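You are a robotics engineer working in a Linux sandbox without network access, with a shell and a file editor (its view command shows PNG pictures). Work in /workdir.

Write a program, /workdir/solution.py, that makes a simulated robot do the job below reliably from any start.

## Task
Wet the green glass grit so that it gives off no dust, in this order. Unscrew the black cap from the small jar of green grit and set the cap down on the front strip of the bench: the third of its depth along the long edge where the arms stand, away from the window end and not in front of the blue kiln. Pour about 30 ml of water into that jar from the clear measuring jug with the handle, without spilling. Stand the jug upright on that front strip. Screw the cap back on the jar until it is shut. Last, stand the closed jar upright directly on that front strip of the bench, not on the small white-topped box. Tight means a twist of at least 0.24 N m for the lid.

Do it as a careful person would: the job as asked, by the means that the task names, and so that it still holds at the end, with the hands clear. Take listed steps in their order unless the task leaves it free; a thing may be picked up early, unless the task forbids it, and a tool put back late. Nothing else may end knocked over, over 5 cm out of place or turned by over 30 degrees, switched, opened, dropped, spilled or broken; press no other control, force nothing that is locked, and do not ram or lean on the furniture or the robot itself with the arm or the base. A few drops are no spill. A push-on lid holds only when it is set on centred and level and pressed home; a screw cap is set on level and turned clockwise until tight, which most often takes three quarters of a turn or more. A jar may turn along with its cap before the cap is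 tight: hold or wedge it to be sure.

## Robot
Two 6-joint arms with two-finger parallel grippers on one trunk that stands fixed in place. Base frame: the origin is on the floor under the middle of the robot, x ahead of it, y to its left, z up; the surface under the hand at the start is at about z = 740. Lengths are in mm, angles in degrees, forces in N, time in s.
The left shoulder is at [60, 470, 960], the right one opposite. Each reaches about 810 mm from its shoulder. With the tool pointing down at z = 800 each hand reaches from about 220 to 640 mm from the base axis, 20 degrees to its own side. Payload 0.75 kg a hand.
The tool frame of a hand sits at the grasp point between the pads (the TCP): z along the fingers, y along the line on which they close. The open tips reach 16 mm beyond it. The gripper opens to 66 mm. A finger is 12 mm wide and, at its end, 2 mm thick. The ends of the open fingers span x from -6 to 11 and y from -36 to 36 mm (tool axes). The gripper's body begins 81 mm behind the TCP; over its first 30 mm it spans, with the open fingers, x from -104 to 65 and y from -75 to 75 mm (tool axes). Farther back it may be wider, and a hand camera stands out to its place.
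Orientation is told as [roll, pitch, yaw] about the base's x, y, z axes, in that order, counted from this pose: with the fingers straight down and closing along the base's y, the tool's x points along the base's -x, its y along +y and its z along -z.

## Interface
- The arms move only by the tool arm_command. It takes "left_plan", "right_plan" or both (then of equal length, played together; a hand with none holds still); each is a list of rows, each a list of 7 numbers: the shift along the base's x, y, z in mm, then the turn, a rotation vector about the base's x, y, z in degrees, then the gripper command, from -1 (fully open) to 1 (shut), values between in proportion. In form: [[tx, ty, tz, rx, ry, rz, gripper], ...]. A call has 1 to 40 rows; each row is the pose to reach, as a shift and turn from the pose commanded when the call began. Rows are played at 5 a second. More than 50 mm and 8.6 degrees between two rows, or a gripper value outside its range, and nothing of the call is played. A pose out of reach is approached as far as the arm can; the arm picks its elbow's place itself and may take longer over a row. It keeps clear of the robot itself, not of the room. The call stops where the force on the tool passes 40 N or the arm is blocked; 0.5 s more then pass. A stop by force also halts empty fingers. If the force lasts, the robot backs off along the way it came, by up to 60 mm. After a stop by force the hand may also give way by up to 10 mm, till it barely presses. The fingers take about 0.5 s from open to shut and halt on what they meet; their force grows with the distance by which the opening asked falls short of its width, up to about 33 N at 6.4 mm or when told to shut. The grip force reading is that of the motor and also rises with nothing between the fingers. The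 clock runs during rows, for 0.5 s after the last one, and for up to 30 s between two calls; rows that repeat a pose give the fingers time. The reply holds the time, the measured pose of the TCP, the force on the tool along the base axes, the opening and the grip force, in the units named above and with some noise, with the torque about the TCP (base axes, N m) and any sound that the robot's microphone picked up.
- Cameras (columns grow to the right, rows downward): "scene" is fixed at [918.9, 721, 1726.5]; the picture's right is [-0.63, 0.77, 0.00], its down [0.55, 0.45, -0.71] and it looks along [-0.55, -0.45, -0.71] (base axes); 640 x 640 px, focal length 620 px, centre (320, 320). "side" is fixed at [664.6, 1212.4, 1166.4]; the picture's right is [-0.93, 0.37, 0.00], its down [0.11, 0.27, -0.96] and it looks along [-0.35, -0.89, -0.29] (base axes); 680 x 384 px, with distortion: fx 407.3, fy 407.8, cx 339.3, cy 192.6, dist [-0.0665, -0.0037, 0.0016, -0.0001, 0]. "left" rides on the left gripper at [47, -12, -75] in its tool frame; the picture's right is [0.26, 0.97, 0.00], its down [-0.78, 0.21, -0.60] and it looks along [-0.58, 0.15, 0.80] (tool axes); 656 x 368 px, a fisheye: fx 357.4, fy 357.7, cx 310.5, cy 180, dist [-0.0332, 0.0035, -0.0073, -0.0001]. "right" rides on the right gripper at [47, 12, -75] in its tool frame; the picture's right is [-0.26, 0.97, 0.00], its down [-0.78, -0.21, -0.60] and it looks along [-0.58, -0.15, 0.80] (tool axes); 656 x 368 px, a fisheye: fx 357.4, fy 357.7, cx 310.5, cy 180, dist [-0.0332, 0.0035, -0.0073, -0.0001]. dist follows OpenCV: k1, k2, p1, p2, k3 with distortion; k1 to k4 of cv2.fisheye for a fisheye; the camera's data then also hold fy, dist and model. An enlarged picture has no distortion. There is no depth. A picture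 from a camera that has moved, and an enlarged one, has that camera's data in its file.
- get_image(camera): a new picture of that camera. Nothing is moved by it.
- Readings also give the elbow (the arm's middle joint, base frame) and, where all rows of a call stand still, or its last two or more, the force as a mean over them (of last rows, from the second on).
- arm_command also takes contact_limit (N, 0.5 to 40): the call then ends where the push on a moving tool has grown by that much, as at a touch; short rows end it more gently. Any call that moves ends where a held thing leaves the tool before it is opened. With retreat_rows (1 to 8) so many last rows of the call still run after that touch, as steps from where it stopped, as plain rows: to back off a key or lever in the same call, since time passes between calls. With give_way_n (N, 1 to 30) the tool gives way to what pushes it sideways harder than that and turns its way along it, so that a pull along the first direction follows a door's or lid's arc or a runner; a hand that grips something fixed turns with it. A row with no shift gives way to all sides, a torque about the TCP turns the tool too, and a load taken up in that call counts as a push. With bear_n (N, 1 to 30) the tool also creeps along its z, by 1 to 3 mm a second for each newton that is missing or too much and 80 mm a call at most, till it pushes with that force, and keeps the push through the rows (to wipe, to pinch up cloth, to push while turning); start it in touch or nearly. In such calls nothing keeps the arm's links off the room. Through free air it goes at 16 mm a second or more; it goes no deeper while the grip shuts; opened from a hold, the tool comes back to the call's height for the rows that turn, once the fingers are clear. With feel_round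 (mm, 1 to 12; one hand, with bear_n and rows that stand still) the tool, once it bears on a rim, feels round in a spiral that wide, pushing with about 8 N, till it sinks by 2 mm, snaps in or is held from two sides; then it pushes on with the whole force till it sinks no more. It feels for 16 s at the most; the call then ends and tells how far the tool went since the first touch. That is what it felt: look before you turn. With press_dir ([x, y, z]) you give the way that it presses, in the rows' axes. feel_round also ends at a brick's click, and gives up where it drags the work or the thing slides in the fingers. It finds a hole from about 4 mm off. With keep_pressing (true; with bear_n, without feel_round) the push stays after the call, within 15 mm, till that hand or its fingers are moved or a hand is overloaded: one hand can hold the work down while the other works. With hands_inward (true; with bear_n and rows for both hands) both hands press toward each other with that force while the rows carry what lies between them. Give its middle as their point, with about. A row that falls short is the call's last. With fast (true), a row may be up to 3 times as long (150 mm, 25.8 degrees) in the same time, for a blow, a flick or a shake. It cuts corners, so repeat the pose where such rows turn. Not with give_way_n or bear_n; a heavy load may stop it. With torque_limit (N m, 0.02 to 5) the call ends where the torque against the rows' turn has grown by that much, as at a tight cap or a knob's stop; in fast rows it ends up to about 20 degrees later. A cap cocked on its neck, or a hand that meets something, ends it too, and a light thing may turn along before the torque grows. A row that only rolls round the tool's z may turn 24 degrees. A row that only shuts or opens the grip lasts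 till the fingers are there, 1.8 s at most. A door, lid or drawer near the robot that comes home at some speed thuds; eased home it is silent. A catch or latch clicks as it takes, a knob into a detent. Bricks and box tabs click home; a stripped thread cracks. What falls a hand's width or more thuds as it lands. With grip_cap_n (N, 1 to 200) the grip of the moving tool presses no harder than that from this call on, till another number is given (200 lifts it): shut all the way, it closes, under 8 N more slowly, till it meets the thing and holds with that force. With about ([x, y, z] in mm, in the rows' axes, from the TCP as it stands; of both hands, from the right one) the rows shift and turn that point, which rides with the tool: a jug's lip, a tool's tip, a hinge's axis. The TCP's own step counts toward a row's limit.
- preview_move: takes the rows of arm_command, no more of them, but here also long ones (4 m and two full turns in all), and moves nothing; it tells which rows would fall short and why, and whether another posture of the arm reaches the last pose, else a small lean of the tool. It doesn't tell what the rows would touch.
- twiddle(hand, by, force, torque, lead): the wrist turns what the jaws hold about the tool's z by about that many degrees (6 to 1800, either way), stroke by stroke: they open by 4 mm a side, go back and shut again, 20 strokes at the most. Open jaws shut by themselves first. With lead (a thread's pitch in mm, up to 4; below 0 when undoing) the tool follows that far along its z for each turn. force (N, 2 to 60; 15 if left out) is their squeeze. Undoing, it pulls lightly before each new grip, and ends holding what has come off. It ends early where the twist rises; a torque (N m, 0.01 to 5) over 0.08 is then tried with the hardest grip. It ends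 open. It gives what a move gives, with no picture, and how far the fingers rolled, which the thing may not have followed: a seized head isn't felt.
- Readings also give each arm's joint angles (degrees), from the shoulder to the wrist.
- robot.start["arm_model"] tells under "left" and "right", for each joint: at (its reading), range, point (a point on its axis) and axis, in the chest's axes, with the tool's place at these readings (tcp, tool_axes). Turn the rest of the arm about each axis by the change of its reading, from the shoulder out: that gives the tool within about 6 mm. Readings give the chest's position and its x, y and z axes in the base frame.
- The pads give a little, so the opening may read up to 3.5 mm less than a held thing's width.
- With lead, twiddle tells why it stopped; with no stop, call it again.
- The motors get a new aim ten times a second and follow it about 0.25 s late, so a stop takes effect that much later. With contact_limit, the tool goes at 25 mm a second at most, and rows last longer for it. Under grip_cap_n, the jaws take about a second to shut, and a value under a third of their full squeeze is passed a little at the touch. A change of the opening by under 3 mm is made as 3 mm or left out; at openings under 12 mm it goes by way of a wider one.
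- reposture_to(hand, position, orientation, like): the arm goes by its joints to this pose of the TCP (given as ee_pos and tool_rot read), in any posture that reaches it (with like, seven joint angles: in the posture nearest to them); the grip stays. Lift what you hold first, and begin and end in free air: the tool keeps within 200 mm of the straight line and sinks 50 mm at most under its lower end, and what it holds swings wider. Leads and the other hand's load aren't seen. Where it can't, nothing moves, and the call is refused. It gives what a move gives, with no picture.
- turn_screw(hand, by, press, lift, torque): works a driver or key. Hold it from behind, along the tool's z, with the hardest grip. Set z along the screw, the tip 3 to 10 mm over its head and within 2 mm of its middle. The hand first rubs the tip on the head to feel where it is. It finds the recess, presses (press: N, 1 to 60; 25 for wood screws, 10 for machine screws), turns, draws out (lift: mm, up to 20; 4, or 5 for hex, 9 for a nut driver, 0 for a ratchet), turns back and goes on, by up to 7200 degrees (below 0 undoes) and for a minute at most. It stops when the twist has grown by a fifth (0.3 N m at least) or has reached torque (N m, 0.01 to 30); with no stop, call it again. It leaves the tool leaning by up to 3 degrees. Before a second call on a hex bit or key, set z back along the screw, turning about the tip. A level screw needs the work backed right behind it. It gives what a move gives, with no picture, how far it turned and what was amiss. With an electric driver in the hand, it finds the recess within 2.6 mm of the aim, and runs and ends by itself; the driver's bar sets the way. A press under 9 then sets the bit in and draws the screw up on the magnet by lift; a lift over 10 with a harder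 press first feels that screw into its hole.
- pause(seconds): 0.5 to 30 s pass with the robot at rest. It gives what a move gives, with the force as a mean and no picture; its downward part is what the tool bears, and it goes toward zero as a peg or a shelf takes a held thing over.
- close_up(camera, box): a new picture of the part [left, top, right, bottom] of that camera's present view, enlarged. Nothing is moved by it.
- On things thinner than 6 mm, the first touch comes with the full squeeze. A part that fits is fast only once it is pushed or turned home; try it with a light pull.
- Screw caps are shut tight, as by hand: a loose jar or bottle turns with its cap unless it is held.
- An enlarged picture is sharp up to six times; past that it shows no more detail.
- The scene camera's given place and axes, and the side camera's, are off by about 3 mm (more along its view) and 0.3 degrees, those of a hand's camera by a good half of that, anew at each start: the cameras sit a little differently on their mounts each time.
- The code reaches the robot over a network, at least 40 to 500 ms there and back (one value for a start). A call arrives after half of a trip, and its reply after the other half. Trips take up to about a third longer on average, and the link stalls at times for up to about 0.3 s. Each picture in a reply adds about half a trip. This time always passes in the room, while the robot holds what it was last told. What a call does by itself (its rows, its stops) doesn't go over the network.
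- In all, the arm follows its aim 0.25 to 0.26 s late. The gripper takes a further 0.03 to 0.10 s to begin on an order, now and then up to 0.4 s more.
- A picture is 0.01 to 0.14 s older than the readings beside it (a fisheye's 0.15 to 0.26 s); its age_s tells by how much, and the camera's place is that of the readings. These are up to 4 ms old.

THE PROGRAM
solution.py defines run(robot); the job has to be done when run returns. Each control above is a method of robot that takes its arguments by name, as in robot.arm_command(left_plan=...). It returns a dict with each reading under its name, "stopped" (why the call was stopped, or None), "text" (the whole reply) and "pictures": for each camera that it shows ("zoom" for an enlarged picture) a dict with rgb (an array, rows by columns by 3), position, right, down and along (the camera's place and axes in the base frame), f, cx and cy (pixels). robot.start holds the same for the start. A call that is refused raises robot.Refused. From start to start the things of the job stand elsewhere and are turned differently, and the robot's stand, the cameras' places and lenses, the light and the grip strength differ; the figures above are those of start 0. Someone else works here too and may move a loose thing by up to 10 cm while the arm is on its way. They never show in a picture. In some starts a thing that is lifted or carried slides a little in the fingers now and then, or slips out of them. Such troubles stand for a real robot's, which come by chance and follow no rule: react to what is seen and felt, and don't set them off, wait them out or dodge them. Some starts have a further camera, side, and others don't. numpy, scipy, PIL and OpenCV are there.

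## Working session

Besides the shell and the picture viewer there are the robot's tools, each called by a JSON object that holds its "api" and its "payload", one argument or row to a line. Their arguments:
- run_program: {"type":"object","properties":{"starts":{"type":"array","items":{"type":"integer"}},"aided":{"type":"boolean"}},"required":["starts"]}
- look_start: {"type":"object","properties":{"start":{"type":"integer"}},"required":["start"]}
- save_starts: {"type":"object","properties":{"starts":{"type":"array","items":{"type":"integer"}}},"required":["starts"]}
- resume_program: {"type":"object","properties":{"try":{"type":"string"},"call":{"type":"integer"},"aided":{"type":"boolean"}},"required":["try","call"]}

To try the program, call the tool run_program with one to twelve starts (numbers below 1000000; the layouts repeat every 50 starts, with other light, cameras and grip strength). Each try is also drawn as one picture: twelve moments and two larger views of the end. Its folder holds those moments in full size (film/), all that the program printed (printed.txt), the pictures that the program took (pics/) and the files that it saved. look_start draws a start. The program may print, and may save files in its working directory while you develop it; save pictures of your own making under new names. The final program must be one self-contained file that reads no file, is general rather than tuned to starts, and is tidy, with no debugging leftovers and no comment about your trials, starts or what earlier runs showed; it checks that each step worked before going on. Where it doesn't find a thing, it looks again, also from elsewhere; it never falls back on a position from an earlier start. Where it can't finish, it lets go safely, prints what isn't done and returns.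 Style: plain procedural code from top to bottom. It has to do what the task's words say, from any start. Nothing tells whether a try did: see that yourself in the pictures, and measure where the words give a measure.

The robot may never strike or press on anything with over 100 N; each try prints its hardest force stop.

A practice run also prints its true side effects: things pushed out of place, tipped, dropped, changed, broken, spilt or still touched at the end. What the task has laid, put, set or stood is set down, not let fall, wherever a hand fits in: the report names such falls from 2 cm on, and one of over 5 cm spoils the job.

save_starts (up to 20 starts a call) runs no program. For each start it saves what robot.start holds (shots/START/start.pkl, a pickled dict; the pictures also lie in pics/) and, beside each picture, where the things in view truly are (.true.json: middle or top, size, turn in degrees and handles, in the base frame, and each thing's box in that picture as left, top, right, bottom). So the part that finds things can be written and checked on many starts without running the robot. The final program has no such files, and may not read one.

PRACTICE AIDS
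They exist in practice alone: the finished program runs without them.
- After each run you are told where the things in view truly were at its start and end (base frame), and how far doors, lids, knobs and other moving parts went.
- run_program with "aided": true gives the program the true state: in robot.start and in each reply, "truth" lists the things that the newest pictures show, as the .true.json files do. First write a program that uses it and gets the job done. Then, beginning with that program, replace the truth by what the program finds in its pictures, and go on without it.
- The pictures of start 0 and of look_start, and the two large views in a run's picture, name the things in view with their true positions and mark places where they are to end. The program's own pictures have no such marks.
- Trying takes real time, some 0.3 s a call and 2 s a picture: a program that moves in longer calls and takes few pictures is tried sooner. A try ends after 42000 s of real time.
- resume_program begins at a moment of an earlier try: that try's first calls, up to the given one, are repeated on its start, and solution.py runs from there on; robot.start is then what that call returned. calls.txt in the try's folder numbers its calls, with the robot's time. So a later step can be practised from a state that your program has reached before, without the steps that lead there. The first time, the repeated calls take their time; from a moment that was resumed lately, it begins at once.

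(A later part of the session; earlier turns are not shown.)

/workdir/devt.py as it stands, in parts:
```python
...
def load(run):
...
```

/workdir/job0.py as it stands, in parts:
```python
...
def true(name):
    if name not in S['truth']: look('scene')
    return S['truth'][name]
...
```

View /workdir/runs/052_start40/film.png

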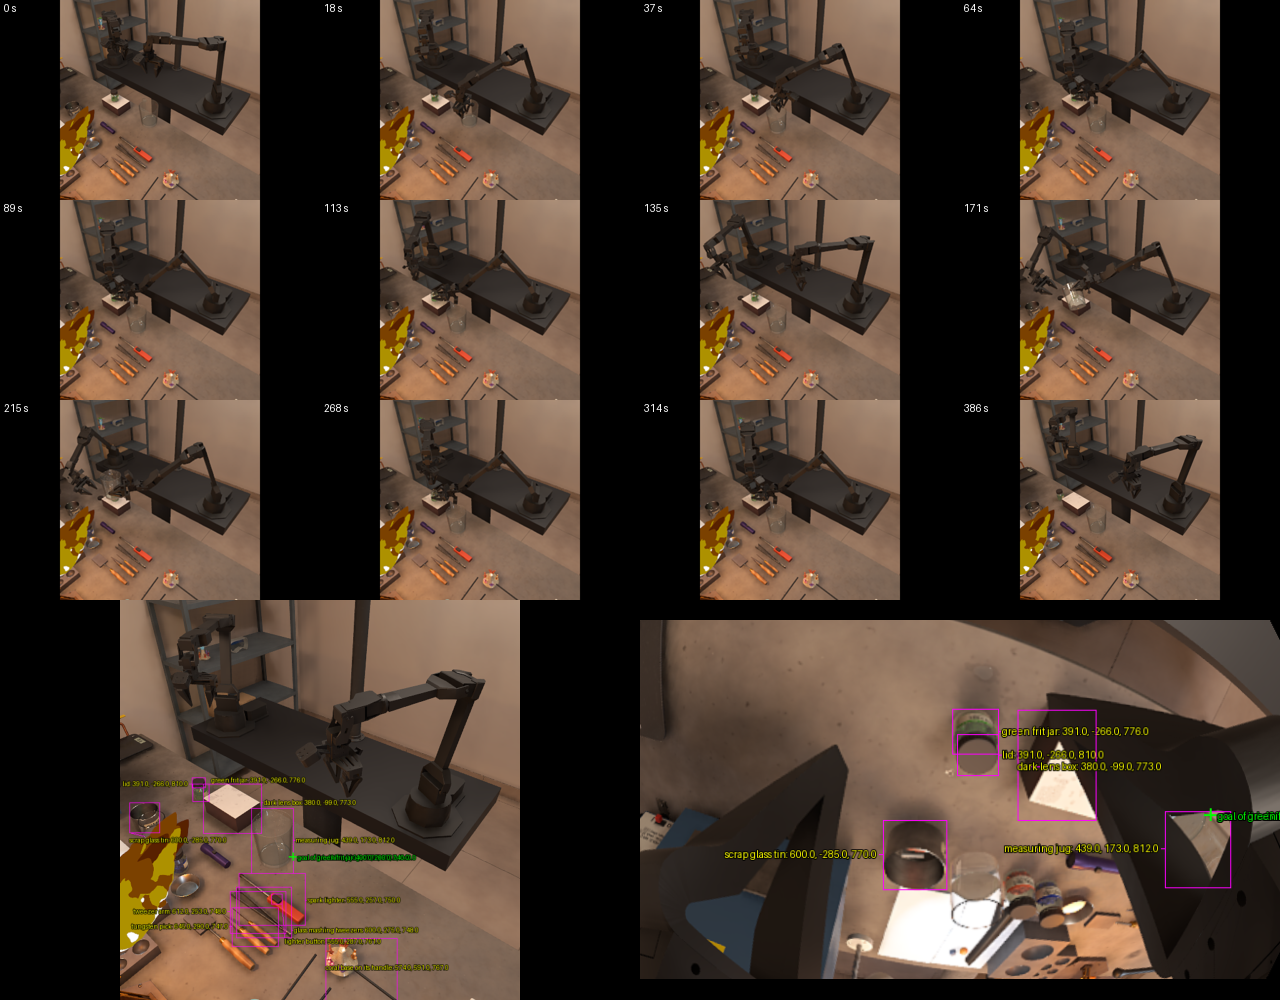

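```bash
cd /workdir; for d in runs/051* runs/052*; do cmp solution.py $d/solution.py || echo DIFF $d; done; python3 -m py_compile solution.py && echo compiles; grep -n "^import\|^from" solution.py; echo ---; grep -n -i "truth\|open(\|imwrite\|imread\|pickle\|debug\|TODO\|trial\|start [0-9]\|time.sleep" solution.py; echo ---; grep -n "print(" solution.py; echo ---; sed -n 1,40p solution.py; tail -n 75 solution.py
```

```text
compiles
7:import time
9:import cv2
10:import numpy as np
11:from scipy.optimize import least_squares
12:from scipy.spatial.transform import Rotation
---
336:        time.sleep(.4)
1270:        time.sleep(1)
---
1485:                print('While letting go: %s.' % trouble)
1505:                print('While %s: %s.' % (words, trouble))
1508:                    print('Stopped. Not done: %s.' % '; '.join(words for _, words in steps[done:]))
1510:    print('Done: about %.0f ml of water are in the jar, and it is shut.' % S['poured'])
---
"""Wets the green grit: uncaps the small jar, pours 30 ml into it from the jug and screws the cap back on.

The left hand steadies the jar and handles the jug; the right hand handles the cap and watches the pouring.
Both arms are calibrated against the white top of the box that the jar stands on.
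Lengths are in mm, angles in degrees. A pose is a position P with a matrix R whose columns are its axes.
"""
import time

import cv2
import numpy as np
from scipy.optimize import least_squares
from scipy.spatial.transform import Rotation

UP = np.array([0., 0., 1.])
LEVEL = np.eye(3)
DOWNWARD = np.diag([-1., 1., -1.])             # tool axes with the fingers straight down
JOINTS = [0, 1, 3, 4, 5, 6]                    # waist, shoulder, elbow, forearm roll, wrist pitch, wrist roll
SLACK = np.array([.08, .9, .2, .1, .06, .12])  # how far friction holds each joint back
SHOULDER = {'left': np.array([60., 470., 0.]), 'right': np.array([60., -470., 0.])}
BENCH = 740.
BOX_TOP = BENCH + 66
S = {}                                         # all that is known about the arms and the things


class Stuck(Exception):
    """The job cannot go on."""


class Missed(Stuck):
    """A step did not work and is worth another try."""


# ---- Geometry ----

def turn(vector):
    return cv2.Rodrigues(np.radians(np.array(vector, float)))[0]


def rotvec(matrix):
    return Rotation.from_matrix(matrix).as_rotvec(degrees=True)
def shut_jar():
    if cap_on_jar():
        open_jar()
    hold_jar()
    take_top('cap', clear_spin())
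    shift('right', (BOX_TOP + 150 - pose('right')[0][2]) * UP)
    screw_down(seat_cap(bring_cap()))
    withdraw('left')
    withdraw('right')


def stand_jar():
    find('right', 'jar')
    clear_hand('left')
    carry_jar(S['park'])
    find('right', 'jar')
    if norm(S['jar'] - S['park']) > 40:
        raise Missed('the jar does not stand where it was set down')


# ---- The job ----

def free_hand(hand):
    held, (P, R) = S['holds'][hand], pose(hand)
    if held == 'cap':
        park_cap()
    elif held == 'handle':
        return_jug()
    elif held == 'rim':
        set_down(hand, at_height(P, BENCH + RIM_GRIP), R)
    elif held == 'jar body':
        lower(hand, at_height(P, BENCH + BODY_GRIP - 10), R, 19, step=4, contact_limit=8)
        withdraw(hand)
    else:
        withdraw(hand)


def let_go():
    """Sets down whatever the hands carry and takes them clear, as far as that can be done."""
    for action in (free_hand, clear_hand):
        for hand in ('right', 'left'):
            try:
                action(hand)
            except (Stuck, ValueError) as trouble:
                print('While letting go: %s.' % trouble)


STEPS = [(survey, 'finding the jar and the jug'),
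         (ready_jug, 'making room beside the jar'),
         (open_jar, 'unscrewing the cap and setting it down'),
         (wet_grit, 'pouring the water'),
         (stand_jug, 'standing the jug on the front strip'),
         (shut_jar, 'screwing the cap back on'),
         (stand_jar, 'standing the jar on the front strip')]


def work(steps):
    """Takes the steps in order; after a miss it lets go and tries the step again."""
    for done, (step, words) in enumerate(steps):
        for attempt in range(5):
            try:
                step()
                break
            except (Stuck, ValueError) as trouble:
                print('While %s: %s.' % (words, trouble))
                let_go()
                if attempt == 4 or type(trouble) is Stuck:
                    print('Stopped. Not done: %s.' % '; '.join(words for _, words in steps[done:]))
                    return
    print('Done: about %.0f ml of water are in the jar, and it is shut.' % S['poured'])


def run(robot):
    begin(robot)
    work(STEPS)
```

```bash
cd /workdir; sed -n 326,342p solution.py; echo ...; sed -n 1258,1285p solution.py; echo ---; grep -n "park'\] =\|park'\]=\|def .*park\|def .*strip\|STRIP" solution.py; echo ---; f=$(ls shots/*/pics/*scene*.true.json 2>/dev/null | head -1); echo $f; python3 - <<'E'
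import glob,json
fs=sorted(glob.glob('/workdir/shots/*/**/*.true.json',recursive=True))
print(len(fs))
d=json.load(open([f for f in fs if 'scene' in f][0]))
print(json.dumps(d)[:3500])
E
ls *.md *.txt 2>/dev/null
```

```text
def corrected(camera, picture):
    if camera not in S['model']:
        return picture
    (P0, R0), (P1, R1) = read_pose(camera), pose(camera)
    return shifted(picture, P1 - P0, R1 @ R0.T, P0)


def settle(camera):
    """A picture is older than its readings, so a hand that has just moved has to stand for a moment."""
    if camera in S['moved']:
        time.sleep(.4)
        S['moved'].clear()


def look(camera):
    settle(camera)
    S['view'][camera] = corrected(camera, call('get_image', camera=camera)['pictures'][camera])
...
    q = joints('left')
    peak = tipped(q, CLEARANCE, tilt)
    tipping = glide(q, peak, int((tilt - spout_place(q)[3]) / 1.3) + 2)
    follow('left', tipping + [peak] * 2 + glide(peak, tipped(peak, CLEARANCE, tilt - 7), 5), relax=False)


def pour():
    """Pours dash by dash, judging each tilt from what the last one gave. False if the jug shifts in the fingers."""
    width, tilt, wanted = opening('left'), S['tilt'] - 3, 0.
    while tilt < 88:
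        before = S['poured']
        dash(tilt)
        time.sleep(1)
        S['tilt'], S['poured'] = tilt, max(gauge(), before + .7 * wanted * (before > 15))
        if S['poured'] > DOSE - 4:
            return True
        if sight_jug([frame_jar()])[1] > 4.5 or abs(opening('left') - width) > .45:
            return False
        gain = max(S['poured'] - before, 1.5)
        wanted = min(DOSE - 1 - S['poured'], 16 + 1.5 * gain)
        tilt += np.log(np.expm1(wanted / 10) / -np.expm1(-gain / 10)) / 1.12
    raise Stuck('the water in the jar does not rise to 30 ml')


def jar_wall():
    """A new picture of the jar's near wall, unrolled."""
    picture = zoom('right', S['jar'] + 42 * UP, 60)
    foot = fit([picture], open_jar_outline, S['jar'], LEVEL, [1.5, 1.5, 1.5, 0, 0, 0])[0]
---
1077:def park_cap():
---
shots/0/pics/000_scene.true.json
400
{"time_s": 0.0, "things": [{"name": "green frit jar", "centre": [380.0, -100.0, 842.0], "size": [52.0, 52.0, 73.0], "yaw": -90.0, "tilt": 0, "foot_top_z": [806.0, 879.0], "box": [168, 291, 196, 320]}, {"name": "lid", "centre": [380.0, -100.0, 876.0], "size": [44.0, 44.0, 13.0], "yaw": -90.0, "tilt": 0, "foot_top_z": [869.0, 882.0], "box": [167, 279, 190, 298]}, {"name": "bench front strip", "top": [400.0, 200.0, 740.0], "size": [1100.0, 240.0], "yaw": -90.0}, {"name": "measuring jug", "centre": [354.0, 216.0, 812.0], "size": [173.0, 120.0, 145.0], "yaw": -63.0, "tilt": 0, "foot_top_z": [740.0, 885.0], "handles": [[391.0, 145.0, 820.0]], "box": [259, 329, 351, 422]}, {"name": "dark lens box", "centre": [380.0, -100.0, 773.0], "size": [170.0, 110.0, 66.0], "yaw": -90.0, "tilt": 0, "foot_top_z": [740.0, 806.0], "box": [138, 290, 233, 367]}, {"name": "ultraviolet lamp slider", "centre": [555.0, 21.0, 769.0], "moves": "slides", "axis":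 [0.0, -1.0, 0.03], "now": -0.0, "shut_open": [0.0, 8.0], "box": [156, 400, 164, 408]}, {"name": "ultraviolet hand lamp", "centre": [555.0, 23.0, 754.0], "size": [115.0, 30.0, 30.0], "yaw": -90.0, "tilt": 2, "foot_top_z": [737.0, 771.0], "box": [137, 388, 187, 431]}]}
```

View /workdir/start0/pics/000_side.png

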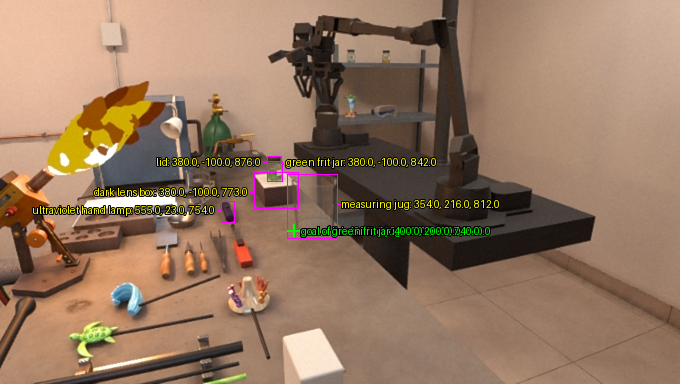

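```bash
cd /workdir; awk '/^def screw_down/,/^def shut_jar/' solution.py | head -70; tail -n 45 runs/052_start40/calls.txt | cut -c1-170 | head -30
```

```text
def screw_down(place):
    """Turns the seated cap stroke by stroke until it resists, and does so again when gripped afresh."""
    spin, turned, resisted = joints('right')[5], 0, 0
    for stroke in range(9):
        resisted = resisted + 1 if roll('right', STROKE, rise=-1, step=4, torque_limit=.3) else 0
        turned += joints('right')[5] - spin
        if stroke == 0:
            unload()
            if comes_off(10):
                raise Missed('the thread did not take')
            S['shut'] = True
        regrip(spin, place)
        if resisted == 2:
            break
    else:
        raise Missed('the cap does not get tight')
    light = slit(look_at_collar(1), S['jar'])
    if turned < 180 or light > .28:
        raise Missed('the cap jams before it is down')


def shut_jar():
182 300.6 s arm_command
183 304.0 s arm_command
184 304.8 s arm_command
185 306.5 s arm_command
186 312.1 s arm_command
187 313.3 s arm_command
188 314.5 s arm_command
189 317.9 s arm_command
190 319.7 s arm_command
191 325.9 s arm_command
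192 327.1 s arm_command
193 328.4 s arm_command
194 331.6 s arm_command
195 332.4 s arm_command
196 333.2 s arm_command
197 335.0 s arm_command
198 336.1 s arm_command
199 337.3 s arm_command
200 338.7 s arm_command
201 339.9 s arm_command
202 341.6 s arm_command
203 341.7 s get_image
204 343.2 s arm_command
205 345.4 s arm_command
206 346.8 s arm_command
207 349.0 s arm_command
208 351.4 s reposture_to
209 351.9 s close_up
210 354.2 s arm_command
211 357.1 s reposture_to
```

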